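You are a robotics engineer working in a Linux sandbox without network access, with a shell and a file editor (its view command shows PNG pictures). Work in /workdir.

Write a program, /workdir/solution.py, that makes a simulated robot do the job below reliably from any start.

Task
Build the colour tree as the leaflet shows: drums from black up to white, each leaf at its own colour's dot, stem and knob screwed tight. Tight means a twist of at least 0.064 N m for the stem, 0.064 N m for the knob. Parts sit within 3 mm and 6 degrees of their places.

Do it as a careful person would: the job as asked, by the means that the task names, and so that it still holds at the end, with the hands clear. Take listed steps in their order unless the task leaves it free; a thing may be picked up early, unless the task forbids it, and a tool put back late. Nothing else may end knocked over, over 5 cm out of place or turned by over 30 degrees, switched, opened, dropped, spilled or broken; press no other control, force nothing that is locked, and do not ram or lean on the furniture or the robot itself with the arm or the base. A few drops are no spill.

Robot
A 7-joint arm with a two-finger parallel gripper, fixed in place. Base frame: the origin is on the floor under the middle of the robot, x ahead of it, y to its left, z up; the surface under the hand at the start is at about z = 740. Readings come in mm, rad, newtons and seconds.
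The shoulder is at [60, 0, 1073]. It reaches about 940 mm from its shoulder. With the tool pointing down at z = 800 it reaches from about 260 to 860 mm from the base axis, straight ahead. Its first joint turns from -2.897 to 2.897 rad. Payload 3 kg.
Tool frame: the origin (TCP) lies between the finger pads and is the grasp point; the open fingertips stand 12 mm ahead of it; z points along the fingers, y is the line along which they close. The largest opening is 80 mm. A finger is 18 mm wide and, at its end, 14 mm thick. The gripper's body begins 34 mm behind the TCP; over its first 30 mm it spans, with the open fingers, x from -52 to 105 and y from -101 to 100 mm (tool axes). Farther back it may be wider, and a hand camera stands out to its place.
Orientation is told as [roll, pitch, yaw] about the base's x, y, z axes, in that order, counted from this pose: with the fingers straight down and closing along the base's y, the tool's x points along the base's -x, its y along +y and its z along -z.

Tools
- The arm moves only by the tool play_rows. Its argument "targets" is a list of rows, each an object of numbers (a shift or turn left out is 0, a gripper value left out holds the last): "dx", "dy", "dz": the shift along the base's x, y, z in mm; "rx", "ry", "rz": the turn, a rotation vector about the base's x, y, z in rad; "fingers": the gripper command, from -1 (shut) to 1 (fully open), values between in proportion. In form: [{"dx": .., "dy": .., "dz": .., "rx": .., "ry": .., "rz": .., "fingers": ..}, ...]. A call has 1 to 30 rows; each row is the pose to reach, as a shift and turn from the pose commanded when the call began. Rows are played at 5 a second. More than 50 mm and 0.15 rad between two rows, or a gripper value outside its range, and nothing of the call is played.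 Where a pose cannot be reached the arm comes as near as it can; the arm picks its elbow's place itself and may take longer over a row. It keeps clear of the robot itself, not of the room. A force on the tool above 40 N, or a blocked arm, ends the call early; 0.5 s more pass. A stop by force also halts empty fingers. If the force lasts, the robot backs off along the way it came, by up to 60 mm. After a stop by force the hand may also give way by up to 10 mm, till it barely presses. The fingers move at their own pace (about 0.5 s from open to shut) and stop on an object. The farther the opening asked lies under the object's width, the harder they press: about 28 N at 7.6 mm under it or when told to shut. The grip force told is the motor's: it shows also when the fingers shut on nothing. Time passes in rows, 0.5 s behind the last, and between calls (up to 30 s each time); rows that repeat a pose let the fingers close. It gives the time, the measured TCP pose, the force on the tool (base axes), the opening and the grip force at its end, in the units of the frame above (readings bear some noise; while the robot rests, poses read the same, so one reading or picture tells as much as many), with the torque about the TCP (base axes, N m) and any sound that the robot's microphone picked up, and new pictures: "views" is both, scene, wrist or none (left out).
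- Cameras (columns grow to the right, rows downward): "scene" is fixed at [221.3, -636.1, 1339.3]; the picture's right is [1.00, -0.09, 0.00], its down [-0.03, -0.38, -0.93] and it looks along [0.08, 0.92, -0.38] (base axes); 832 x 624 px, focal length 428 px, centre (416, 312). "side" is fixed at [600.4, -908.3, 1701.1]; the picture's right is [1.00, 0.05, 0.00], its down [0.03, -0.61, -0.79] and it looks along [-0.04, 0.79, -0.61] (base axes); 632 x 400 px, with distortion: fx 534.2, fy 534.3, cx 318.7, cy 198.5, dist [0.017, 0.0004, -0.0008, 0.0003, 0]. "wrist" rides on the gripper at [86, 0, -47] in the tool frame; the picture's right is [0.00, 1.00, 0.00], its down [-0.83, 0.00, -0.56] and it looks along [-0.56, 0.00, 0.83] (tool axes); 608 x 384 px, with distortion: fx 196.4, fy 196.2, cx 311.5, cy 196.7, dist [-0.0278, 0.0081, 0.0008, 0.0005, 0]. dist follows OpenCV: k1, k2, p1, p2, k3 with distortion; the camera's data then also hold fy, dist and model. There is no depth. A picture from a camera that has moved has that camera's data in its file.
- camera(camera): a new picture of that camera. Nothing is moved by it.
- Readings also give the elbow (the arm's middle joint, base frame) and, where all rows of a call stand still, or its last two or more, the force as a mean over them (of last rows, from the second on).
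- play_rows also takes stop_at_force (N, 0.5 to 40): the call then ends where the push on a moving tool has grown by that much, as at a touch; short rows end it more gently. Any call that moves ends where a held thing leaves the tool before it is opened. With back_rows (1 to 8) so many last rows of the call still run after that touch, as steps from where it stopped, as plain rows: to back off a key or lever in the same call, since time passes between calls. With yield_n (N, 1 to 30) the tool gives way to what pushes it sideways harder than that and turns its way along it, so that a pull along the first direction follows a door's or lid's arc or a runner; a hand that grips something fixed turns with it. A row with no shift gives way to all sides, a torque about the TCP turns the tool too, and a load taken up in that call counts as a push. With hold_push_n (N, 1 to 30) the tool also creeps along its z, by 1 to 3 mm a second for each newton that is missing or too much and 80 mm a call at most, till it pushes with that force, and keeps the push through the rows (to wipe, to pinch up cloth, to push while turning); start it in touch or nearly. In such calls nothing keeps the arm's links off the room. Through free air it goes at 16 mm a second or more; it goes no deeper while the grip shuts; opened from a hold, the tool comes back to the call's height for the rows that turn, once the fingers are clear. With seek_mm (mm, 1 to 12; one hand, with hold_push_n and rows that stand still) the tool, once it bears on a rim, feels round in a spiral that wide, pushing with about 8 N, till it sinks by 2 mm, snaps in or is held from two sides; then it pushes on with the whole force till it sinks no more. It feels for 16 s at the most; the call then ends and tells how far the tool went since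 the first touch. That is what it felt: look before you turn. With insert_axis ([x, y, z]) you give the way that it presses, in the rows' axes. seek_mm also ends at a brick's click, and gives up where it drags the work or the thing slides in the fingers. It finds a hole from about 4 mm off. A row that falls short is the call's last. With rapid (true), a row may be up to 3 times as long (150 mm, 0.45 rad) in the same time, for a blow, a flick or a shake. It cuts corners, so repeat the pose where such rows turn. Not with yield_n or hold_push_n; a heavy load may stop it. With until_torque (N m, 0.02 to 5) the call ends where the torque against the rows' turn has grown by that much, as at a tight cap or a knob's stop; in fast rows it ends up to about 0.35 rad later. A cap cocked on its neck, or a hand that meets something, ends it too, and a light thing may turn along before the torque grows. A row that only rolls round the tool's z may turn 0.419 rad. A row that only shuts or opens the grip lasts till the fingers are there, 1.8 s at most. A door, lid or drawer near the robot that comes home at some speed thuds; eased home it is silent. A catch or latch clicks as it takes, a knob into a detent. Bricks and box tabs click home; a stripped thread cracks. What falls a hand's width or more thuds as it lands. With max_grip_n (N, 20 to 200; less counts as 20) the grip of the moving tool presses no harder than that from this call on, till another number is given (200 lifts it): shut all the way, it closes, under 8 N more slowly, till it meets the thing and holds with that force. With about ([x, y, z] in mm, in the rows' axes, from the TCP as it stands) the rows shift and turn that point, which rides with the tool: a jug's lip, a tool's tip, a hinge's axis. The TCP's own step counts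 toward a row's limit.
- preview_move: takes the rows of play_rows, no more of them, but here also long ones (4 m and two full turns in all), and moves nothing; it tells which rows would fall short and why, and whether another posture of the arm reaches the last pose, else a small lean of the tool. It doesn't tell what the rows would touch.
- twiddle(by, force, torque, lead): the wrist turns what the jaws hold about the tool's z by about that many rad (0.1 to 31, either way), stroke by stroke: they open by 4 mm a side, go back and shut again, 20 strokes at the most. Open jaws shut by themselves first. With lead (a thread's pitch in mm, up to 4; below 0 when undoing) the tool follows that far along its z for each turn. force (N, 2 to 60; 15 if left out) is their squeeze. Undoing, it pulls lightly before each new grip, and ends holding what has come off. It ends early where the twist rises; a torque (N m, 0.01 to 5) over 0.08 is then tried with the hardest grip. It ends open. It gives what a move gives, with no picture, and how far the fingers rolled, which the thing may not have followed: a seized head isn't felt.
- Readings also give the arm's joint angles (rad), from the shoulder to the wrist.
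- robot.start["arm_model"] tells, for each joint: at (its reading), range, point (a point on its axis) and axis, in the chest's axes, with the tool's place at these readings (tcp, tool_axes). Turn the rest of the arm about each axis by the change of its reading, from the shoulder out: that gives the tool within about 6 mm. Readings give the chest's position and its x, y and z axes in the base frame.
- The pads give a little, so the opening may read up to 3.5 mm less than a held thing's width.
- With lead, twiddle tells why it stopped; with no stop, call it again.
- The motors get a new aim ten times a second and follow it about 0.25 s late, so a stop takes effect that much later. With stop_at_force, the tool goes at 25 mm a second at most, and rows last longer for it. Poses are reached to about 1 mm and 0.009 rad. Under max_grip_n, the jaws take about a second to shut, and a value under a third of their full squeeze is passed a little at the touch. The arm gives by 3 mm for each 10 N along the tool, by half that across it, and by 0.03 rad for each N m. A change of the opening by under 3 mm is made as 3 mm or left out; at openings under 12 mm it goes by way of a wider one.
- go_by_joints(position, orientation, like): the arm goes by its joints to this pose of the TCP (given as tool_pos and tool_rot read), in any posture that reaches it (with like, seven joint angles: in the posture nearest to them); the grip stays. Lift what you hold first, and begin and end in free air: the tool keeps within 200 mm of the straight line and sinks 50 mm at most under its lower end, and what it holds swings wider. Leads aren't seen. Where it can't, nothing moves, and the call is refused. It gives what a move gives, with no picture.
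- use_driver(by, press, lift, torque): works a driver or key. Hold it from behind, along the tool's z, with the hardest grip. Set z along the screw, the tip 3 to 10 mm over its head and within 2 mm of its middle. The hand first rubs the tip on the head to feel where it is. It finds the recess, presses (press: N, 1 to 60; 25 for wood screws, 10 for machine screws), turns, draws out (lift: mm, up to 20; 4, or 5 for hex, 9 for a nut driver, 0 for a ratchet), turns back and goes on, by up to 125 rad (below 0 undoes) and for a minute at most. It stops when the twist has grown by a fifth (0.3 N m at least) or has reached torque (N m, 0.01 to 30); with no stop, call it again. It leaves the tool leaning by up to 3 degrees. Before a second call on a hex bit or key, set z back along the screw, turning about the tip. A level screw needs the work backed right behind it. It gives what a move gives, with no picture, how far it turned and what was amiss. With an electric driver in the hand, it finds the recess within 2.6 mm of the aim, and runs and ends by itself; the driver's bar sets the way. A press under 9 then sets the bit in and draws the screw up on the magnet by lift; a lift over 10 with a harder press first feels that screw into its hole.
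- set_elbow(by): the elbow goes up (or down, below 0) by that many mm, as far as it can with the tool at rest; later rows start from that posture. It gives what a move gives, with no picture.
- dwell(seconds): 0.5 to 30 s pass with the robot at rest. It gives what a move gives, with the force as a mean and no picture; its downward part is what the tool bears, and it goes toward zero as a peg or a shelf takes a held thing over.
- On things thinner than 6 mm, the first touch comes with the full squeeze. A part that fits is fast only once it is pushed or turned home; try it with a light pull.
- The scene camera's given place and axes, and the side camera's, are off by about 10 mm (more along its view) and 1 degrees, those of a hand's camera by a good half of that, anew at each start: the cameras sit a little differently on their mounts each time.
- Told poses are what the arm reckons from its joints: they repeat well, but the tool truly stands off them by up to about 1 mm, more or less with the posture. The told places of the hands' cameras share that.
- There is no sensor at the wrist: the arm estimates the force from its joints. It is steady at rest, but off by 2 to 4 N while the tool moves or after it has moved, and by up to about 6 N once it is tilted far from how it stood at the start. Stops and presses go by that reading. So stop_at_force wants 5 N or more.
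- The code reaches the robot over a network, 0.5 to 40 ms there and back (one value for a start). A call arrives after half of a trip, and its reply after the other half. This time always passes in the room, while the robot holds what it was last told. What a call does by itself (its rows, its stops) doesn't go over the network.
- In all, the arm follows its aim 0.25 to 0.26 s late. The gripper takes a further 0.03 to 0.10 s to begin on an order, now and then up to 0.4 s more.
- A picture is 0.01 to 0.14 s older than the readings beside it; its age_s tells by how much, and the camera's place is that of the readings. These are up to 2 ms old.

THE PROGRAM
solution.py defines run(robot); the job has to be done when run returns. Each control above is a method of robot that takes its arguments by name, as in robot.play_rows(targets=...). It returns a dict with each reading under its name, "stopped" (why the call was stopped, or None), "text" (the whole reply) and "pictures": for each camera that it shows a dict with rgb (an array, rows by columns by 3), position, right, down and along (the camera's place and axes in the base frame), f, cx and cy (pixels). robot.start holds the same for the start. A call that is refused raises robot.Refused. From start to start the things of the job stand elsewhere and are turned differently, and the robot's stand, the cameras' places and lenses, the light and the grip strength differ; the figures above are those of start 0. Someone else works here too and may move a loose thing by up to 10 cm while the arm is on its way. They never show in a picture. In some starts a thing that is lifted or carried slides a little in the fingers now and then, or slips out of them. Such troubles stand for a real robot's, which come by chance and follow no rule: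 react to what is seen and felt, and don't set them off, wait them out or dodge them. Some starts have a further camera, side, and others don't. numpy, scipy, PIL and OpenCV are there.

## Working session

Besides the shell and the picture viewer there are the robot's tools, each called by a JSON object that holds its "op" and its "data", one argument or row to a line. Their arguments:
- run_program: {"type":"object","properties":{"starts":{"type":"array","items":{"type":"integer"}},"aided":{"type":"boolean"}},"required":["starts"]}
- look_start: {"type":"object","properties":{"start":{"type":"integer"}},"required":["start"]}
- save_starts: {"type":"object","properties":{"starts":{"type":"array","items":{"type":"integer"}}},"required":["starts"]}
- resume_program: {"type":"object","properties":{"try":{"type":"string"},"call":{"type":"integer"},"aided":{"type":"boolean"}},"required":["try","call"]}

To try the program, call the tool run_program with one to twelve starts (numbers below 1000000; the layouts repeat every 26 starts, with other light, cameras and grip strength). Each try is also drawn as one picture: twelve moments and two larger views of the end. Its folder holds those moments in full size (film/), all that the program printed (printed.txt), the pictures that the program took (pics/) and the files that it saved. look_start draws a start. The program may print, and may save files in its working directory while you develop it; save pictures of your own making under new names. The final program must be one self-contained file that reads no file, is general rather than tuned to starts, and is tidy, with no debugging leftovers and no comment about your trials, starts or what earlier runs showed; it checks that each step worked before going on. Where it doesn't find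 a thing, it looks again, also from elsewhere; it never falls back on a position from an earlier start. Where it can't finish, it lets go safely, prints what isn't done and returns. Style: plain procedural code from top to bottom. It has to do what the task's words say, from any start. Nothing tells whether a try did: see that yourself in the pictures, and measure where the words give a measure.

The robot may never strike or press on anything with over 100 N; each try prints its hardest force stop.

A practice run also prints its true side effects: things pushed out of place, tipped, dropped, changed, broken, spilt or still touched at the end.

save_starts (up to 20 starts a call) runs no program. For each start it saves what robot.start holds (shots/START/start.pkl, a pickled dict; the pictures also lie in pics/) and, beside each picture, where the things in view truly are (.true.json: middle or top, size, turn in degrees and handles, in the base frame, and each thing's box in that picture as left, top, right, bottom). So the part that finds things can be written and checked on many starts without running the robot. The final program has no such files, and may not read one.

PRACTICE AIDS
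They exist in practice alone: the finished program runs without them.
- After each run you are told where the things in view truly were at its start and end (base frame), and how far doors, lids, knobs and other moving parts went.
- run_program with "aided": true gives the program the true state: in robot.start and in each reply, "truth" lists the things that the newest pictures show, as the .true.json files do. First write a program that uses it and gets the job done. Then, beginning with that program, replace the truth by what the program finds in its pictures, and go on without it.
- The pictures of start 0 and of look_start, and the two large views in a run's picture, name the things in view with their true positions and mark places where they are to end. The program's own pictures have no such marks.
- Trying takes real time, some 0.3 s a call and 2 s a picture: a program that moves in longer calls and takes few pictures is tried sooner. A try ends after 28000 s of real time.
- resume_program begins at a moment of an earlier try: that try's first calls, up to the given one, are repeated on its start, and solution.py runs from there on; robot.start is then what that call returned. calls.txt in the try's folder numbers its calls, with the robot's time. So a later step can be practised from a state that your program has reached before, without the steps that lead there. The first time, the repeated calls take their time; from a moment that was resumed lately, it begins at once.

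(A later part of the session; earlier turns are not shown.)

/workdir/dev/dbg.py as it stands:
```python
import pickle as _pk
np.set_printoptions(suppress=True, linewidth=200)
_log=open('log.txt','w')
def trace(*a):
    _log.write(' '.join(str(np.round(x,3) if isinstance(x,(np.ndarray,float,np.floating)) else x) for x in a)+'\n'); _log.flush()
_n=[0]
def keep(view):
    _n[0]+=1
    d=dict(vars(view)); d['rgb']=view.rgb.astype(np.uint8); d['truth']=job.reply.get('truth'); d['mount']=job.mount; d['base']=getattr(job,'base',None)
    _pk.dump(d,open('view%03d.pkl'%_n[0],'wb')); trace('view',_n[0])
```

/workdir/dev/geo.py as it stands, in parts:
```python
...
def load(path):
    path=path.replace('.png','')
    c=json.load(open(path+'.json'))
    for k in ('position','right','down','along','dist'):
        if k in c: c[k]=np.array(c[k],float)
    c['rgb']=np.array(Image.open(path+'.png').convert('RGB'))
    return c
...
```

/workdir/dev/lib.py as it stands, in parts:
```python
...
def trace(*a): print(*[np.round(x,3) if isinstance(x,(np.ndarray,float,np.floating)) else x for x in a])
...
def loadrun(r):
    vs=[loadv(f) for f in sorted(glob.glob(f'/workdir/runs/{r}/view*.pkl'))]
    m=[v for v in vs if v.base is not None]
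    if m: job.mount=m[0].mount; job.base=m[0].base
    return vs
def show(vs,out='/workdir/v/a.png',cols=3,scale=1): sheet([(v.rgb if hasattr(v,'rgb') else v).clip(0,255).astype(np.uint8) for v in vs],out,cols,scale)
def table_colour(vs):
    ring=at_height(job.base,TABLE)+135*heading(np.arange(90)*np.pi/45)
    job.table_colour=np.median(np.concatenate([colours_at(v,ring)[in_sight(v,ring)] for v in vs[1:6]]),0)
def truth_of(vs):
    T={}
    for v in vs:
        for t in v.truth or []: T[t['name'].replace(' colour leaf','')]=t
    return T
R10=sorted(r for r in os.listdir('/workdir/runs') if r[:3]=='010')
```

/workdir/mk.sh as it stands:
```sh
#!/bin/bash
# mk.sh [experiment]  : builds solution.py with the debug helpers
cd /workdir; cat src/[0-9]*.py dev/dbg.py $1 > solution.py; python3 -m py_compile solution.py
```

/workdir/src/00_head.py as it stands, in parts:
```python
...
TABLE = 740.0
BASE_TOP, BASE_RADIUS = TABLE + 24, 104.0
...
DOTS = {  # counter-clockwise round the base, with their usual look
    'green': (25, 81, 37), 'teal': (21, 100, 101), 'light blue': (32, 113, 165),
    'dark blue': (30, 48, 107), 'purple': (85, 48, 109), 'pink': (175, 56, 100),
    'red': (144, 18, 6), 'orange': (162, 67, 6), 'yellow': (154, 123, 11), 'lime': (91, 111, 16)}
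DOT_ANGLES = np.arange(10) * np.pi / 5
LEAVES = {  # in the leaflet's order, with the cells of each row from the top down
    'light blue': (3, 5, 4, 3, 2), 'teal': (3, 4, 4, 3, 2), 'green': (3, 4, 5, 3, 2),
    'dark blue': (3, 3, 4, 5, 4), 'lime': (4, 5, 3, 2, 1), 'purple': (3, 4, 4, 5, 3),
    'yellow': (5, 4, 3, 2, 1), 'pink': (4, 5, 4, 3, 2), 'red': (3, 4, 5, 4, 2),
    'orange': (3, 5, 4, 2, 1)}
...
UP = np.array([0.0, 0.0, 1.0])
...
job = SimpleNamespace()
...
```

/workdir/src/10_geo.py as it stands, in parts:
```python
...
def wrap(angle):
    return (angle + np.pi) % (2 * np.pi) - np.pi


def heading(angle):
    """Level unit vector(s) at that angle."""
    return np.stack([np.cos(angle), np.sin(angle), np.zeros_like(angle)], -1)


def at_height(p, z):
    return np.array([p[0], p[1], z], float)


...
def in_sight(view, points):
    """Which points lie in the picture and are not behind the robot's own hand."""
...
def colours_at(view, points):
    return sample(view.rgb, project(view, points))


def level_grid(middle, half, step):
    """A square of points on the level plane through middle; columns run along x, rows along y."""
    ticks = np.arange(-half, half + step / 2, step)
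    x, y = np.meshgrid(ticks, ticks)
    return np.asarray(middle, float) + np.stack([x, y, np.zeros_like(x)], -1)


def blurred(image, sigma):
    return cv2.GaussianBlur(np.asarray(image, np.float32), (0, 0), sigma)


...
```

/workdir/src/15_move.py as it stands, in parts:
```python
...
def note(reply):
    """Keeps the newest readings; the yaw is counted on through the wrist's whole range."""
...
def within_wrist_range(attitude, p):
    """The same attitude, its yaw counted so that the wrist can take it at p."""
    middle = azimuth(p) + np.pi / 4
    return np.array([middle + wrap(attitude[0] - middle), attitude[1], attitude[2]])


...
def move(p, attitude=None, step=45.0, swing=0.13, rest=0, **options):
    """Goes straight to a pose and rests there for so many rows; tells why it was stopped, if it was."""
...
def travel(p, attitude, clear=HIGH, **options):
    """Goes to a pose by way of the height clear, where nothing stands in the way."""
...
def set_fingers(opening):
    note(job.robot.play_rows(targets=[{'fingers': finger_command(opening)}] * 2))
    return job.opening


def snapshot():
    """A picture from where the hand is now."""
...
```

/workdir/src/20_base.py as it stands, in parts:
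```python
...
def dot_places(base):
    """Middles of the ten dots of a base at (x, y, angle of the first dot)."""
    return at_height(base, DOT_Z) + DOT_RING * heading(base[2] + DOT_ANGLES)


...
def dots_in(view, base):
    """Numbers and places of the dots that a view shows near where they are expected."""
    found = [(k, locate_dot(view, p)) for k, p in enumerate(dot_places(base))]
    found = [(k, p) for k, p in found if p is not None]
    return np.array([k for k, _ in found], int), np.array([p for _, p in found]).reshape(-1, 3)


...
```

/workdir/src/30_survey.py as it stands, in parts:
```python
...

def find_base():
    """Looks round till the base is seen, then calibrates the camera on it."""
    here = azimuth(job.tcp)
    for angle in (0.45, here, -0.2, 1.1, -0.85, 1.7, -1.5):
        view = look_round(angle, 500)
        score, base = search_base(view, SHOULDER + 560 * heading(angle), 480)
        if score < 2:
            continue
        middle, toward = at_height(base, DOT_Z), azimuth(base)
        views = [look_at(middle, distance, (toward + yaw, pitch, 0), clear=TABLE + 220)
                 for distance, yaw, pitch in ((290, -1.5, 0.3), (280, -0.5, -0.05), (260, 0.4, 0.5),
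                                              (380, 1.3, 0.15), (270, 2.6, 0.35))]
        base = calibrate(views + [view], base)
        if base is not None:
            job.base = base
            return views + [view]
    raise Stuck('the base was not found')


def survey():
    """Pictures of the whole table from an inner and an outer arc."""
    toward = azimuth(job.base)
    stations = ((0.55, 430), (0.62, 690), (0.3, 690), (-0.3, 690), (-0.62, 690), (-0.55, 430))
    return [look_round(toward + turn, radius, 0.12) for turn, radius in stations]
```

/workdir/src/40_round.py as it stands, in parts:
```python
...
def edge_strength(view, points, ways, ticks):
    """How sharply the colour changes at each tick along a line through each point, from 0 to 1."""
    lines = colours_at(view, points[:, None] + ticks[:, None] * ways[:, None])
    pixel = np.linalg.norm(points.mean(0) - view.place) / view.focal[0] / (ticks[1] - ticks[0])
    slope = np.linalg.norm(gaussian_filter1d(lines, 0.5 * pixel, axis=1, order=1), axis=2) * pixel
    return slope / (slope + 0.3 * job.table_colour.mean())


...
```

View /workdir/v/a.png

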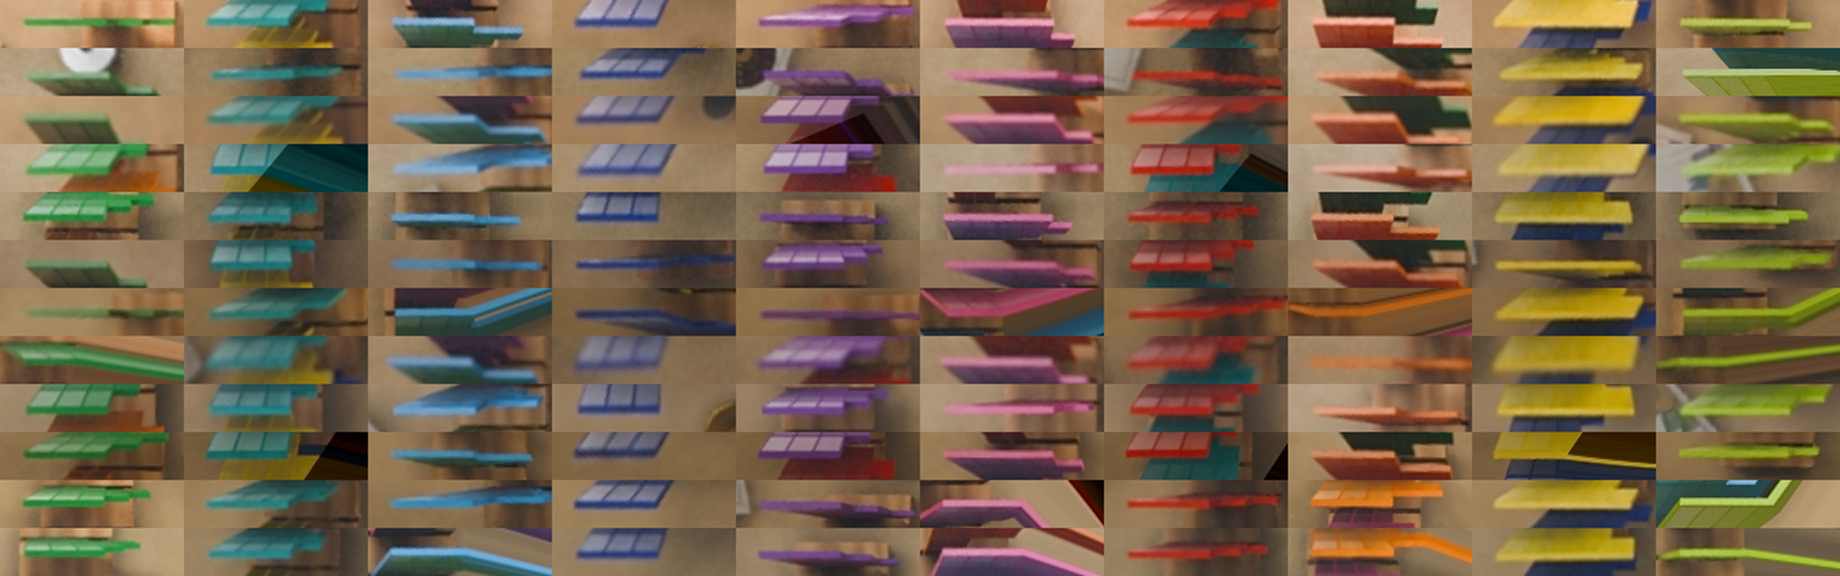

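```bash
cd /workdir; cat >> src/00_head.py <<'EOF'
CELL, ROW, FOOT_LENGTH, LEAF_HEIGHT, LEAF_HALF = 17.0, 24.0, 68.0, 133.0, 2.0
RACK_FLOOR, RACK_TOP, RACK_PITCH = TABLE + 6, TABLE + 26, 38.0
SLOT_FLOOR, SLOT_START = BASE_TOP - 14, 22.5


EOF
cat > src/50_leaves.py <<'EOF'
# ---------------------------------------------------------------- seeing the leaves
# A standing leaf is (x, y, angle): its straight edge and the way its stepped edge faces.

def hue_and_saturation(rgb):
    """Of colours as they would look in a light where the table has its usual colour."""
    balanced = (np.asarray(rgb) * np.array([150, 118, 82]) / job.table_colour / 255).astype(np.float32)
    hsv = cv2.cvtColor(balanced.reshape(1, -1, 3), cv2.COLOR_RGB2HSV).reshape(balanced.shape)
    return np.radians(hsv[..., 0]), hsv[..., 1] * np.clip(hsv[..., 2] / 0.12, 0, 1)


def likeness(name, hue, saturation):
    """How much colours look like the leaf of that name, from 0 to 1."""
    to_others = np.array([wrap(other - job.hues[name]) for key, other in job.hues.items() if key != name])
    off = wrap(hue - job.hues[name])
    gap = np.where(off > 0, to_others[to_others > 0].min(), -to_others[to_others < 0].max())
    least = 0.15 + 0.42 * np.exp(-(wrap(hue - np.radians(30)) / np.radians(25)) ** 2)
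    return np.exp(-(off / (0.5 * gap)) ** 4) * np.clip((saturation - least) / 0.15, 0, 1)


def colour_volume(views, points, names):
    """For each name, the share of the views in which each point has that leaf's colour."""
    total, count = np.zeros((len(names),) + points.shape[:-1], np.float32), 0.5
    for view in views:
        seen = in_sight(view, points)
        hue, saturation = hue_and_saturation(colours_at(view, points))
        total += [likeness(name, hue, saturation) * seen for name in names]
        count = count + seen
    return total / count


def match_leaf(views, name, middle, floor=RACK_FLOOR):
    """The standing leaf near middle that best explains the views' colours: (score, leaf)."""
    step, widths = 2.0, np.array(LEAVES[name][:1] + LEAVES[name][:4]) * CELL
    depths = np.array([2, 12, 36, 60, 84])
    weights = np.array([1.5, 1.5, 1.0, 0.7, 0.4])
    grid = level_grid(at_height(middle, floor + LEAF_HEIGHT), 90, step)
    volume = colour_volume(views, grid - depths[:, None, None, None] * UP, [name])[0]
    offsets = level_grid(np.zeros(3), 60, step)
    best = (-1.0, None)
    for angle in np.arange(120) * np.pi / 60:
        along, across = offsets @ heading(angle) + 40, offsets @ heading(angle + np.pi / 2)
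        score = 0
        for layer, width, weight in zip(volume, widths, weights):
            on = np.exp(-(across / 2) ** 2) * np.clip(np.minimum(along, width - along) / 2 + 0.5, 0, 1)
            near = (np.abs(across) < 9) & (along > -14) & (along < width + 14)
            kernel = on / on.sum() - 0.7 * near / near.sum()
            score = score + weight * cv2.filter2D(layer, -1, kernel.astype(np.float32), borderType=cv2.BORDER_CONSTANT)
        peak = np.unravel_index(score.argmax(), score.shape)
        if score[peak] > best[0]:
            best = (score[peak], np.array([*(grid[peak] - 40 * heading(angle))[:2], angle]))
    return best[0] / weights.sum(), best[1]


def find_leaves(views, names):
    """Where the named leaves stand, as far as the views show it."""
    grid = level_grid(at_height(job.base, RACK_FLOOR + LEAF_HEIGHT), 620, 6.0)
    volumes = colour_volume(views, grid - np.array([8, 36])[:, None, None, None] * UP, names).mean(1)
    found = {}
    for name, volume in zip(names, volumes):
        volume = blurred(volume, 2)
        peaks = volume == cv2.dilate(volume, np.ones((17, 17)))
        order = np.argsort(-volume[peaks])[:3]
        likely = grid[peaks][order][volume[peaks][order] > 0.5 * volume.max()]
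        score, leaf = max((match_leaf(views, name, p) for p in likely), key=lambda m: m[0], default=(0, None))
        trace('leaf', name, score, leaf, len(likely))
        if score > 0.1:
            found[name] = leaf
    return found


EOF
cat >> dev/lib.py <<'EOF'
def setup(r):
    vs=loadrun(r); table_colour(vs)
    dots=np.median([colours_at(v,dot_places(job.base)) for v in vs[:5]],0)
    job.hues=dict(zip(DOTS,hue_and_saturation(dots)[0])); return vs
def true_leaf(t):
    a=np.radians(t['yaw']); return np.array([*(np.array(t['centre'])-heading(a)*t['size'][0]/2)[:2],a])
EOF
cat > dev/t6.py <<'EOF'
import lib
from lib import *
sc={}
lib.trace=lambda *a: sc.__setitem__(a[1],a[2])
for r in sys.argv[1:] or R10:
    vs=setup(r); T=truth_of(vs); t0=time.time()
    F=find_leaves(vs[:12],list(LEAVES)); o=[]
    for n in LEAVES:
        if n not in F: o.append(f'{n}:NONE {sc[n]:.2f}'); continue
        t=true_leaf(T[n]); d=F[n]-t; d[2]=0
        o.append(f"{sc[n]:.2f}({d@heading(t[2]):.0f},{d@heading(t[2]+np.pi/2):.0f},{np.degrees(wrap(F[n][2]-t[2])):.0f})")
    print(r[4:],round(time.time()-t0),*o)
EOF
cd dev; python3 t6.py
```

```text
start26 20 0.27(2,-4,-1) 0.39(0,-2,-1) 0.19(-487,307,5) 0.38(0,0,-4) 0.48(1,-3,2) 0.35(1,-1,-1) 0.42(2,-3,2) 0.31(-0,-3,-1) 0.39(3,-2,2) 0.16(-423,522,176)
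start28 20 0.27(1,-0,1) 0.40(6,2,0) 0.20(52,5,19) 0.42(3,3,-3) 0.47(3,0,-2) 0.36(5,1,0) 0.39(7,2,0) 0.34(1,-0,1) 0.44(5,2,0) 0.23(-737,399,145)
start33 21 0.29(1,-3,1) 0.41(0,-1,0) 0.11(-0,-4,4) 0.37(-1,1,-3) 0.45(2,-3,1) 0.37(1,-0,0) 0.43(2,-1,0) 0.34(1,-1,-2) 0.40(3,-2,3) 0.17(4,-1,-2)
start35 18 0.29(5,-0,-2) 0.36(3,3,-6) 0.19(2,1,-2) 0.28(3,3,-3) 0.44(3,1,-2) 0.33(4,4,-3) 0.32(6,-2,0) 0.41(2,0,1) 0.37(2,1,0) 0.24(-3,719,97)
start38 26 0.30(-1,-1,0) 0.41(-1,1,1) 0.22(-331,448,171) 0.34(0,2,-2) 0.46(1,1,0) 0.41(1,0,1) 0.38(0,1,1) 0.33(-1,0,0) 0.40(1,0,4) 0.26(-413,761,-147)
start39 17 0.34(3,-1,0) 0.42(2,1,-3) 0.19(-235,615,159) 0.38(1,1,0) 0.46(1,-1,0) 0.41(1,2,-3) 0.42(3,-2,3) 0.39(4,-2,3) 0.42(2,2,0) 0.27(-258,686,147)
start40 21 0.31(2,-1,-3) 0.33(4,1,1) 0.17(4,-1,0) 0.41(4,3,-2) 0.48(4,-1,0) 0.41(4,1,1) 0.37(3,2,1) 0.37(2,-1,0) 0.41(3,2,1) 0.31(-477,798,-42)
start43 20 0.29(-2,-1,-2) 0.35(-0,1,0) 0.24(-3,-2,4) 0.22(-0,4,-3) 0.47(-0,0,1) 0.40(-0,3,0) 0.28(2,4,0) 0.35(-1,2,-2) 0.36(-1,4,0) 0.26(1,0,1)
start47 18 0.39(3,-0,1) 0.41(1,2,-3) 0.23(1,-0,1) 0.29(1,3,-3) 0.46(2,1,1) 0.39(1,2,0) 0.36(1,1,3) 0.47(1,1,1) 0.43(1,1,0) 0.25(103,692,124)
start50 24 0.31(0,-3,0) 0.39(-2,0,-3) 0.20(0,-2,0) 0.28(-1,-1,0) 0.47(1,-3,0) 0.43(-2,-0,0) 0.32(-2,0,0) 0.34(1,-3,0) 0.39(-2,-3,3) 0.23(4,0,-3)
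start51 20 0.34(-1,-2,0) 0.38(-0,-0,0) 0.27(-1,-1,0) 0.36(-2,2,-3) 0.47(-1,-1,0) 0.40(0,1,0) 0.38(0,0,0) 0.42(-1,-1,0) 0.40(0,-1,0) 0.25(-4,0,-3)
start56 19 0.24(-1,-2,0) 0.38(2,1,1) 0.18(-2,119,3) 0.34(0,3,-2) 0.47(-2,0,0) 0.36(2,1,1) 0.39(2,3,0) 0.30(-1,-1,3) 0.40(1,0,4) 0.29(-761,411,-72)
```

```bash
cd /workdir/dev; cat > t7.py <<'EOF'
from lib import *
ims=[]
for r in ['010_start26','010_start38','010_start56']:
    vs=setup(r)
    for i in (5,7,8):
        v=vs[i]; h,s=hue_and_saturation(v.rgb)
        o=v.rgb.copy()
        g=likeness('green',h,s)[...,None]; a=likeness('orange',h,s)[...,None]
        o=o*(1-g*0.8)+g*0.8*np.array([0,255,0]); o=o*(1-a*0.8)+a*0.8*np.array([255,0,255])
        ims.append(o)
show(ims,cols=3)
EOF
python3 t7.py
```

```text
(no output)
```

View /workdir/v/a.png

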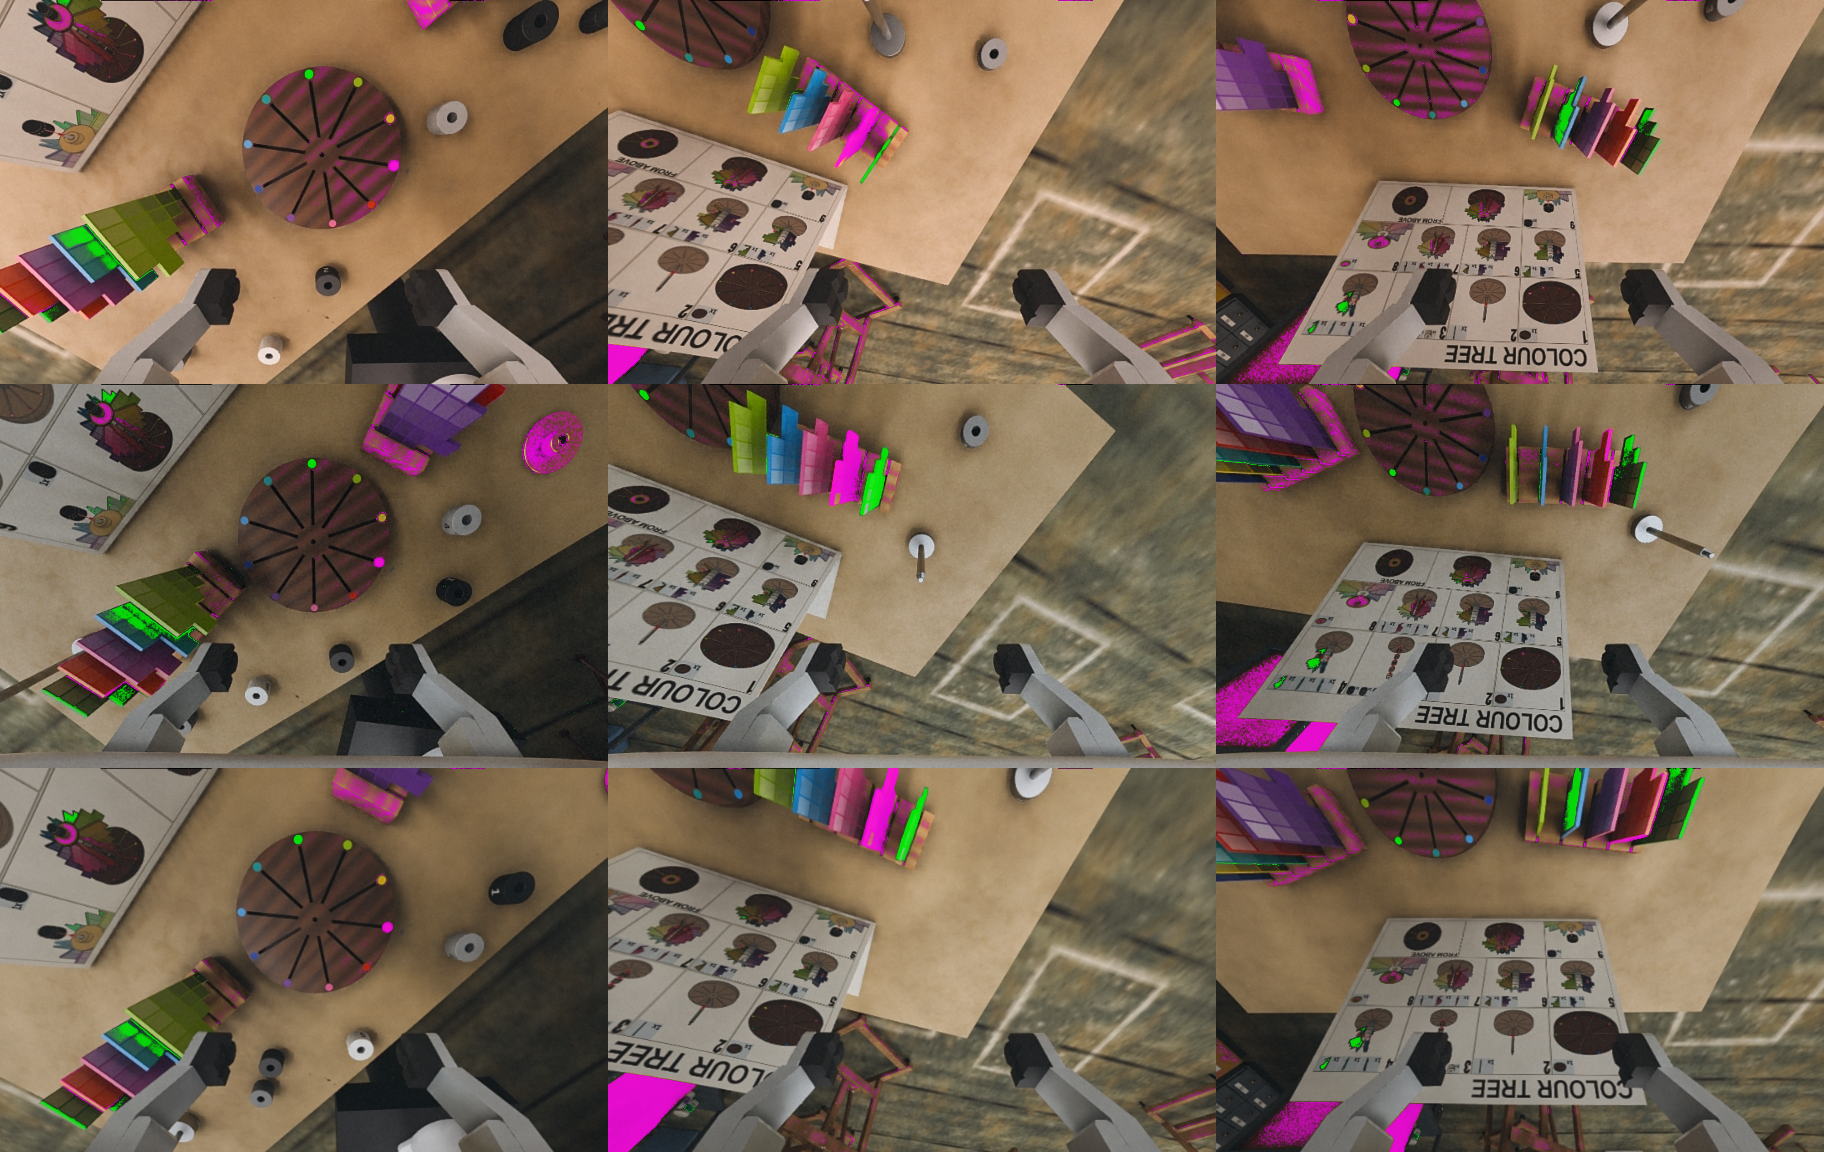

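```bash
cd /workdir; python3 - <<'EOF'
s=open('src/50_leaves.py').read()
s=s.replace("""    total, count = np.zeros((len(names),) + points.shape[:-1], np.float32), 0.5
    for view in views:
        seen = in_sight(view, points)
""","""    total, count = np.zeros((len(names),) + points.shape[:-1], np.float32), 0.0
    for view in views:
        distance = np.linalg.norm(points - view.place, axis=-1)
        seen = in_sight(view, points) * np.minimum(1, (300 / distance) ** 2)
""").replace("return total / count","return total / (count + 0.2 * len(views))")
s=s.replace("depths = np.array([2, 12, 36, 60, 84])","depths = np.array([1, 12, 36, 60, 84])").replace("[1.5, 1.5, 1.0, 0.7, 0.4]","[4.0, 1.0, 1.0, 0.7, 0.4]")
s=s.replace("RACK_FLOOR + LEAF_HEIGHT), 620, 6.0)","RACK_FLOOR + LEAF_HEIGHT), 560, 4.0)").replace("np.array([8, 36])","np.array([2, 30])").replace("volume = blurred(volume, 2)","volume = blurred(volume, 3) - 0.7 * blurred(volume, 9)").replace("np.ones((17, 17))","np.ones((25, 25))").replace("score > 0.1","score > 0.05")
open('src/50_leaves.py','w').write(s)
s=open('dev/t6.py').read()
s=s.replace("lib.trace=lambda *a: sc.__setitem__(a[1],a[2])","lib.trace=lambda *a: sc.__setitem__(a[1],a[2])").replace("vs[:12]","vs[:12]")
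open('dev/t6.py','w').write(s)
EOF
cd dev; (python3 t6.py 010_start26 010_start28 010_start33 010_start35 010_start38 010_start39 009_start0 > /tmp/a & python3 t6.py 010_start40 010_start43 010_start47 010_start50 010_start51 010_start56 009_start19 > /tmp/b; wait); cat /tmp/a /tmp/b
```

```text
start26 22 0.30(-0,-3,-1) 0.25(0,-2,-1) 0.14(49,145,-148) 0.25(3,-1,-1) 0.39(1,-3,2) 0.29(1,-1,-1) 0.24(2,-1,-1) 0.29(1,-1,-1) 0.25(3,-2,2) 0.10(0,-0,-13)
start28 24 0.24(1,2,-2) 0.33(3,1,0) 0.12(3,1,1) 0.28(3,1,0) 0.36(1,-0,1) 0.35(3,0,0) 0.24(7,2,0) 0.23(3,1,1) 0.34(5,2,0) 0.10(50,2,7)
start33 20 0.29(1,-1,-2) 0.26(0,-1,0) 0.11(7,-2,1) 0.22(4,-0,-3) 0.37(2,-3,1) 0.35(0,0,-3) 0.24(-1,-1,0) 0.28(1,-1,-2) 0.26(3,-2,3) 0.15(5,-1,1)
start35 18 0.27(5,-0,-2) 0.28(0,1,-3) 0.16(2,1,-2) 0.17(3,1,-3) 0.33(3,1,-2) 0.34(3,1,0) 0.18(6,-2,0) 0.30(8,-0,1) 0.33(2,1,0) 0.13(7,2,-2)
start38 25 0.32(-1,-1,0) 0.33(-1,1,1) 0.17(-1,0,0) 0.27(0,0,1) 0.39(-2,1,0) 0.41(1,0,1) 0.26(-2,1,1) 0.33(-1,0,0) 0.35(-1,2,1) 0.12(1,1,0)
start39 20 0.28(3,-1,0) 0.31(2,1,-3) 0.15(4,1,0) 0.31(2,1,-3) 0.34(3,-0,0) 0.31(1,0,0) 0.29(0,-2,3) 0.28(4,1,0) 0.31(2,2,0) 0.16(6,1,0)
start0 26 0.31(2,-1,-1) 0.21(2,0,-1) 0.18(3,0,2) 0.21(3,-0,2) 0.39(2,0,-1) 0.31(3,1,-1) 0.20(4,1,-1) 0.29(3,1,-1) 0.23(2,2,-1) 0.22(1,1,-4)
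start40 22 0.31(2,-1,0) 0.25(4,1,1) 0.12(-1,-0,0) 0.28(2,2,-2) 0.40(4,-1,0) 0.34(4,1,1) 0.25(1,1,1) 0.26(2,1,-3) 0.29(3,0,1) 0.20(-2,2,-6)
start43 17 0.28(-1,0,-2) 0.28(-0,1,0) 0.17(-0,0,1) 0.17(1,2,-3) 0.38(-0,0,1) 0.35(0,3,-3) 0.20(-0,3,0) 0.25(-1,2,-2) 0.31(-0,2,0) 0.19(-4,-0,1)
start47 19 0.31(3,2,-2) 0.28(1,2,-3) 0.21(3,-0,1) 0.24(1,1,-3) 0.32(2,1,1) 0.37(1,2,-3) 0.24(1,1,0) 0.35(1,1,1) 0.33(1,1,0) 0.21(4,3,-2)
start50 18 0.30(0,-3,0) 0.30(-2,-2,0) 0.20(0,-2,0) 0.19(-0,-3,0) 0.39(0,-2,0) 0.38(-1,-2,0) 0.21(-1,-3,3) 0.31(0,-2,0) 0.33(-1,-2,0) 0.17(2,0,-3)
start51 19 0.29(-4,-2,0) 0.32(-0,-0,0) 0.25(-1,-1,0) 0.26(-2,-1,0) 0.33(-1,-1,0) 0.38(-2,-1,0) 0.24(0,0,0) 0.31(-1,-1,0) 0.35(0,-1,0) 0.21(-0,0,0)
start56 19 0.29(-1,-2,0) 0.30(2,1,1) 0.19(-0,-1,0) 0.25(3,2,-2) 0.39(-2,0,0) 0.37(2,1,1) 0.26(2,3,0) 0.27(-1,-1,3) 0.34(1,0,4) 0.15(-2,0,0)
start19 20 0.27(2,-1,0) 0.27(-1,-0,0) 0.19(1,-1,0) 0.14(-0,2,-3) 0.34(-0,-1,0) 0.34(-2,1,0) 0.21(-0,1,-1) 0.30(-2,0,0) 0.31(0,-1,3) 0.16(4,1,-3)
```

```bash
cd /workdir; python3 - <<'EOF'
s=open('src/50_leaves.py').read()
a=s.index('def find_leaves')
s=s[:a]+'''def slots_apart(leaf, other):
    """How many slots of one rack other stands to the left of leaf, or None if they don't share one."""
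    shift = at_height(other, 0) - at_height(leaf, 0)
    along, across = shift @ heading(leaf[2]), shift @ heading(leaf[2] + np.pi / 2)
    count = int(round(across / RACK_PITCH))
    parallel = abs(wrap(other[2] - leaf[2])) < 0.14 and abs(along) < 7 + 0.07 * abs(across)
    return count if parallel and abs(across - count * RACK_PITCH) < 5 and abs(count) < 5 else None


def rack_slot(rack, number):
    """The pose of a leaf in that slot of a rack, which is given as the pose of its slot 0."""
    return np.array([*(rack[:2] + number * RACK_PITCH * heading(rack[2] + np.pi / 2)[:2]), rack[2]])


def top_edge(leaf, name, top=RACK_FLOOR + LEAF_HEIGHT):
    return at_height(leaf, top) + np.arange(4, LEAVES[name][0] * CELL - 3, 2.0)[:, None] * heading(leaf[2])


def find_leaves(views, names):
    """Where the named leaves stand. Clear ones give the racks, whose other slots are then tried."""
    grid = level_grid(at_height(job.base, RACK_FLOOR + LEAF_HEIGHT), 560, 4.0)
    volumes = colour_volume(views, grid - np.array([2, 30])[:, None, None, None] * UP, names).mean(1)
    loose = {}
    for name, volume in zip(names, volumes):
        volume = blurred(volume, 3) - 0.7 * blurred(volume, 9)
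        peaks = (volume == cv2.dilate(volume, np.ones((25, 25)))) & (volume >= 0.6 * volume.max())
        likely = grid[peaks][np.argsort(-volume[peaks])[:2]]
        loose[name] = max((match_leaf(views, name, p) for p in likely), key=lambda match: match[0])
    found, free = {}, []
    for seed in sorted(loose, key=lambda name: -loose[name][0]):
        if seed in found:
            continue
        numbers = {name: slots_apart(loose[seed][1], loose[name][1]) for name in loose if name not in found}
        numbers = {name: k for name, k in numbers.items() if k or name == seed}
        if len(numbers) < 2:
            continue

        def misfit(rack):
            errors = np.array([rack_slot(rack, k) - loose[name][1] for name, k in numbers.items()])
            return np.r_[errors[:, :2].ravel(), 50 * wrap(errors[:, 2])]

        rack = least_squares(misfit, loose[seed][1]).x
        found.update({name: rack_slot(rack, k) for name, k in numbers.items()})
        free += [rack_slot(rack, k) for k in range(max(numbers.values()) - 4, min(numbers.values()) + 5)
                 if k not in numbers.values()]
    for name in [name for name in names if name not in found]:
        options = free + [loose[name][1]]
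        scores = [colour_volume(views, top_edge(leaf, name) - UP, [name]).mean() for leaf in options]
        scores[-1] *= 0.4 if free else 1
        trace('leaf', name, np.array(scores))
        if max(scores) > 0.04:
            found[name] = options[int(np.argmax(scores))]
    return found


def refine_leaf(view, name, leaf, top=RACK_FLOOR + LEAF_HEIGHT, reach=9.0):
    """A standing leaf's pose from a close view of its top edge, or None if it isn't near leaf."""
    length, step = LEAVES[name][0] * CELL, 0.25
    along, across = heading(leaf[2]), heading(leaf[2] + np.pi / 2)
    stations, ticks = np.arange(8, length - 7, 1.5), np.arange(-reach - 6, reach + 6.01, step)
    middles = at_height(leaf, top) + stations[:, None] * along
    lines = colours_at(view, middles[:, None] + ticks[:, None] * across)
    alike = gaussian_filter1d(likeness(name, *hue_and_saturation(lines)), 4, axis=1)
    edges = edge_strength(view, middles, np.tile(across, (len(stations), 1)), ticks)
    width = int(LEAF_HALF / step)
    ridge = np.roll(edges, width, 1) + np.roll(edges, -width, 1) - edges + 0.5 * alike
    offsets, slopes = np.meshgrid(np.arange(-reach, reach, 0.1), np.arange(-0.12, 0.12, 0.002))
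    columns = (offsets[..., None] + slopes[..., None] * (stations - length / 2) - ticks[0]) / step
    rows = np.broadcast_to(np.arange(len(stations)), columns.shape)
    peak = np.unravel_index(map_coordinates(ridge, [rows, columns], order=1).mean(2).argmax(), offsets.shape)
    angle = leaf[2] + slopes[peak]
    along = heading(angle)
    start = at_height(leaf, top) + across * (offsets[peak] - slopes[peak] * length / 2)
    middles = start + np.array([-0.8, 0, 0.8])[:, None] * across
    line = colours_at(view, middles[:, None] + ticks[:, None] * along).mean(0)
    own = np.median(colours_at(view, start + stations[:, None] * along), 0)
    unlike = np.minimum(np.linalg.norm(line - own, axis=1) / (0.25 * job.table_colour.mean()), 1)
    ending = edge_strength(view, middles, np.tile(along, (3, 1)), ticks).mean(0)
    ending += 0.5 * (np.roll(unlike, 6) - np.roll(unlike, -6) - 0.5 * np.roll(unlike, -16))
    inside = np.abs(ticks) <= reach
    start = start + along * ticks[inside][ending[inside].argmax()]
    leaf = np.array([start[0], start[1], angle])
    colour = likeness(name, *hue_and_saturation(colours_at(view, top_edge(leaf, name, top)))).mean()
    trace('refine', name, leaf, colour, ending[inside].max())
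    return leaf if colour > 0.4 and ending[inside].max() > 0.3 else None


'''
open('src/50_leaves.py','w').write(s)
s=open('src/30_survey.py').read()
s=s.replace("""            job.base = base
            return views + [view]
""","""            job.base = base
            learn_colours(views)
            return views + [view]
""").replace("(260, 0.4, 0.5)","(270, 0.4, 0.3)").replace("(290, -1.5, 0.3)","(290, -1.5, 0.35)").replace("(270, 2.6, 0.35)","(260, 2.6, 0.45)")
s=s.replace("def find_base():",'''def learn_colours(views):
    """Takes the table's colour from round the base, and each leaf's hue from its dot."""
    ring = at_height(job.base, TABLE) + 135 * heading(np.arange(90) * np.pi / 45)
    job.table_colour = np.median(np.concatenate([colours_at(v, ring)[in_sight(v, ring)] for v in views]), 0)
    dots = np.median([colours_at(view, dot_places(job.base)) for view in views], 0)
    job.hues = dict(zip(DOTS, hue_and_saturation(dots)[0]))


def find_base():''')
open('src/30_survey.py','w').write(s)
s=open('dev/t6.py').read()
s=s.replace("lib.trace=lambda *a: sc.__setitem__(a[1],a[2])","lib.trace=lambda *a: print('   ',a[1],a[2].round(2))").replace("{sc[n]:.2f}","")
open('dev/t6.py','w').write(s)
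EOF
cd dev; (python3 t6.py 010_start26 010_start28 010_start33 010_start35 010_start38 010_start39 009_start0 > /tmp/a & python3 t6.py 010_start40 010_start43 010_start47 010_start50 010_start51 010_start56 009_start19 > /tmp/b; wait); cat /tmp/a /tmp/b
```

```text
    green [0.26 0.   0.   0.   0.15]
    orange [0.   0.19 0.   0.02 0.09]
start26 24 (1,-3,-0) (1,-2,-0) (0,-2,-0) (2,-1,-0) (1,-2,-0) (1,-1,-0) (2,-2,-0) (1,-2,-0) (1,-1,-0) (0,-3,-0)
    orange [0.13 0.08]
start28 22 (2,1,1) (4,2,-0) (3,1,1) (5,1,-0) (2,1,1) (4,1,-0) (4,2,-0) (2,1,1) (4,2,-0) (3,1,1)
start33 27 (3,-1,1) (1,-1,-1) (5,-2,1) (2,-1,-1) (2,-2,1) (1,-1,-1) (1,-1,-1) (3,-1,1) (1,-1,-1) (4,-2,1)
start35 15 (6,0,-1) (3,1,-1) (5,1,-1) (4,1,-1) (5,1,-1) (2,0,-1) (4,0,-1) (5,1,-1) (2,1,-1) (5,0,-1)
start38 18 (-0,0,0) (-0,1,1) (-1,0,0) (-1,1,1) (-1,1,0) (0,0,1) (-1,1,1) (-1,0,0) (0,1,1) (-1,0,0)
start39 16 (3,-0,0) (1,0,-0) (4,0,0) (2,0,-0) (4,-0,0) (2,1,-0) (1,1,-0) (4,0,0) (1,1,-0) (4,0,0)
start0 24 (2,0,-0) (3,0,-0) (2,1,-0) (4,1,-0) (3,0,-0) (2,1,-0) (3,1,-0) (2,1,-0) (3,1,-0) (2,0,-0)
start40 23 (2,0,-2) (2,1,1) (-1,-0,-2) (1,1,1) (3,0,-2) (4,1,1) (2,1,1) (1,0,-2) (3,1,1) (-0,0,-2)
start43 18 (-1,0,-0) (-0,2,-1) (-2,0,-0) (1,2,-1) (-0,1,-0) (-1,3,-1) (0,3,-1) (-1,1,-0) (-0,2,-1) (-2,0,-0)
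start47 16 (3,1,0) (1,2,-1) (3,1,0) (2,1,-1) (2,2,0) (0,2,-1) (2,2,-1) (2,1,0) (1,2,-1) (3,1,0)
start50 20 (0,-2,-0) (-1,-2,0) (0,-1,-0) (-2,-3,0) (1,-2,-0) (-0,-3,0) (-1,-2,0) (0,-2,-0) (-1,-3,0) (0,-1,-0)
start51 15 (-1,-1,0) (-1,-0,0) (-1,-1,0) (-1,-0,0) (-2,-1,0) (-1,-0,0) (-1,-1,0) (-1,-1,0) (-1,-1,0) (-1,-1,0)
    green [0.39 0.   0.14]
start56 15 (-2,-1,1) (2,1,1) (-1,-0,1) (2,1,1) (-2,-0,1) (1,1,1) (2,2,-0) (-1,-0,1) (2,1,1) (-1,-1,1)
start19 16 (1,-0,-0) (-1,1,0) (1,-1,-0) (-0,1,0) (0,-1,-0) (-1,0,0) (-0,1,-1) (1,0,-0) (-1,0,0) (1,-1,-0)
```

```bash
cd /workdir; cat >> src/20_base.py <<'EOF'
def update_base(view):
    """Corrects the base's pose from the dots in a view; tells whether enough of them agreed."""
    numbers, places = dots_in(view, job.base)
    if len(numbers) < 3:
        return False
    fit = least_squares(lambda base: (dot_places(base)[numbers] - places)[:, :2].ravel(), job.base,
                        loss='cauchy', f_scale=0.25, x_scale=[1, 1, 0.01])
    agreeing = np.linalg.norm(fit.fun.reshape(-1, 2), axis=1) < 0.6
    trace('base', fit.x, fit.x - job.base, len(numbers), agreeing.sum(), np.abs(fit.fun).mean())
    if agreeing.sum() < 3:
        return False
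    job.base = fit.x
    return True


EOF
cat >> dev/dbg.py <<'EOF'
def dump_state(name='state.pkl'):
    _pk.dump({k:v for k,v in vars(job).items() if k not in ('robot','reply')},open(name,'wb'))
def load_state(path,robot):
    vars(job).update(_pk.load(open(path,'rb'))); job.robot=robot; note(robot.start)
def brief(tag):
    t=[l for l in job.reply['text'].split('\n') if not l.startswith(('chest','elbow','joint','pictures','tool_rot'))]
    trace(tag,'|','; '.join(t))
EOF
cat > dev/x2.py <<'EOF'
def pick(name):
    leaf=job.leaves[name]
    for i in range(2):
        att=(leaf[2]+np.pi,0,0); p=at_height(leaf,915)+34*heading(leaf[2])
        travel(p,att,clear=915 if i else 1030,opening=30,picture=True)
        leaf=refine_leaf(snapshot(),name,leaf)
    att=within_wrist_range((leaf[2]+np.pi,0,0),p); p=at_height(leaf,874)+34*heading(leaf[2])
    move(p+UP*25,att,opening=18); move(p,att,rest=2); move(p,att,rest=1)
    set_fingers(0); snapshot()
    move(p+UP*30,att,step=10); move(p+UP*160,att,rest=2,picture=True); snapshot()
    return leaf,att,p
def over(name,h,lat=0,rad=0):
    a=job.base[2]+DOT_ANGLES[list(DOTS).index(name)]
    p=at_height(job.base,BASE_TOP+128+h)+(SLOT_START+34+rad)*heading(a)+lat*heading(a+np.pi/2)
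    return p,within_wrist_range((a+np.pi,0,0),p)
def run(robot):
    job.robot=robot; job.mount=np.zeros(6); note(robot.start)
    v=find_base(); v+=survey(); job.leaves=find_leaves(v,list(LEAVES))
    dump_state()
    for name in ['light blue','purple','orange','green']:
        leaf,att,p0=pick(name)
        p,a=over(name,18); travel(p,a,clear=1034,picture=True); update_base(snapshot())
        p,a=over(name,18); move(p,a,rest=2,picture=True); update_base(snapshot())
        p,a=over(name,4); move(p,a,rest=2,picture=True); update_base(snapshot())
        dump_state('state_'+name+'.pkl')
        if name=='green': break
        travel(p0+UP*26,att,clear=1034); move(p0+UP*26,att,rest=1); move(p0-UP*2,att,step=2,stop_at_force=6); brief('back'); set_fingers(14); move(job.tcp+UP*40)
    for lat,rad in ((0,0),(2,0),(-2,0),(0,1.5),(1.5,-1.5)):
        p,a=over(name,1.5,lat,rad); move(p,a,rest=1); move(p,a,rest=1)
        note(robot.play_rows(targets=[{}]*10,hold_push_n=8,seek_mm=5)); brief('seek %s %s'%(lat,rad))
        trace('   rel',(job.tcp-over(name,0)[0])@np.array([heading(a[0]+np.pi),heading(a[0]-np.pi/2),UP]).T)
        move(at_height(job.tcp,BASE_TOP+128+18),step=5); p,a=over(name,18); move(p,a,rest=2,picture=True); update_base(snapshot())
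EOF
./mk.sh dev/x2.py
```

```text
(no output)
```

{"op": "run_program", "data": {
  "starts": [38],
  "aided": true
}}

```text
start 38: the program crashed; ended at 132 s after 61 calls; force stops 0; side effects: none; picture: runs/011_start38/film.png
truly, at the start (base frame, mm): red colour leaf middle [658.0, 238.0, 813.0], turned -106.0 degrees; orange colour leaf middle [314.0, 546.0, 813.0], turned -126.0 degrees; yellow colour leaf middle [731.0, 217.0, 813.0], turned -106.0 degrees; lime colour leaf middle [406.0, 480.0, 813.0], turned -126.0 degrees; green colour leaf middle [283.0, 568.0, 813.0], turned -126.0 degrees; teal colour leaf middle [697.0, 236.0, 813.0], turned -106.0 degrees; light blue colour leaf middle [376.0, 502.0, 813.0], turned -126.0 degrees; dark blue colour leaf middle [768.0, 207.0, 813.0], turned -106.0 degrees; purple colour leaf middle [622.0, 248.0, 813.0], turned -106.0 degrees; pink colour leaf middle [345.0, 524.0, 813.0], turned -126.0 degrees; black drum middle [443.0, 123.0, 752.0], turned 119.0 degrees; dark grey drum middle [303.0, 273.0, 752.0], turned -58.0 degrees; mid grey drum middle [123.0, 542.0, 752.0], turned 126.0 degrees; pale grey drum middle [546.0, 144.0, 752.0], turned -149.0 degrees; white drum middle [215.0, 407.0, 752.0], turned 39.0 degrees; crown disc middle [660.0, 48.0, 747.0], turned -8.0 degrees
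truly, at the end (base frame, mm): red colour leaf middle [658.0, 238.0, 813.0], turned -106.0 degrees; orange colour leaf middle [314.0, 546.0, 813.0], turned -126.0 degrees; yellow colour leaf middle [731.0, 217.0, 813.0], turned -106.0 degrees; lime colour leaf middle [407.0, 480.0, 813.0], turned -126.0 degrees; green colour leaf middle [283.0, 568.0, 813.0], turned -126.0 degrees; teal colour leaf middle [697.0, 236.0, 813.0], turned -106.0 degrees; light blue colour leaf middle [376.0, 502.0, 813.0], turned -126.0 degrees; dark blue colour leaf middle [768.0, 207.0, 813.0], turned -106.0 degrees; purple colour leaf middle [620.0, 247.0, 813.0], turned -106.0 degrees; pink colour leaf middle [345.0, 524.0, 813.0], turned -126.0 degrees; black drum middle [443.0, 123.0, 752.0], turned 119.0 degrees; dark grey drum middle [303.0, 273.0, 752.0], turned -58.0 degrees; mid grey drum middle [123.0, 542.0, 752.0], turned 126.0 degrees; pale grey drum middle [546.0, 144.0, 752.0], turned -149.0 degrees; white drum middle [215.0, 407.0, 752.0], turned 39.0 degrees; crown disc middle [660.0, 48.0, 747.0], turned -8.0 degrees
Traceback (most recent call last):
  File "solution.py", line 693, in run
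    leaf,att,p0=pick(name)
                ~~~~^^^^^^
  File "solution.py", line 676, in pick
    att=(leaf[2]+np.pi,0,0); p=at_height(leaf,915)+34*heading(leaf[2])
         ~~~~^^^
TypeError: 'NoneType' object is not subscriptable
```

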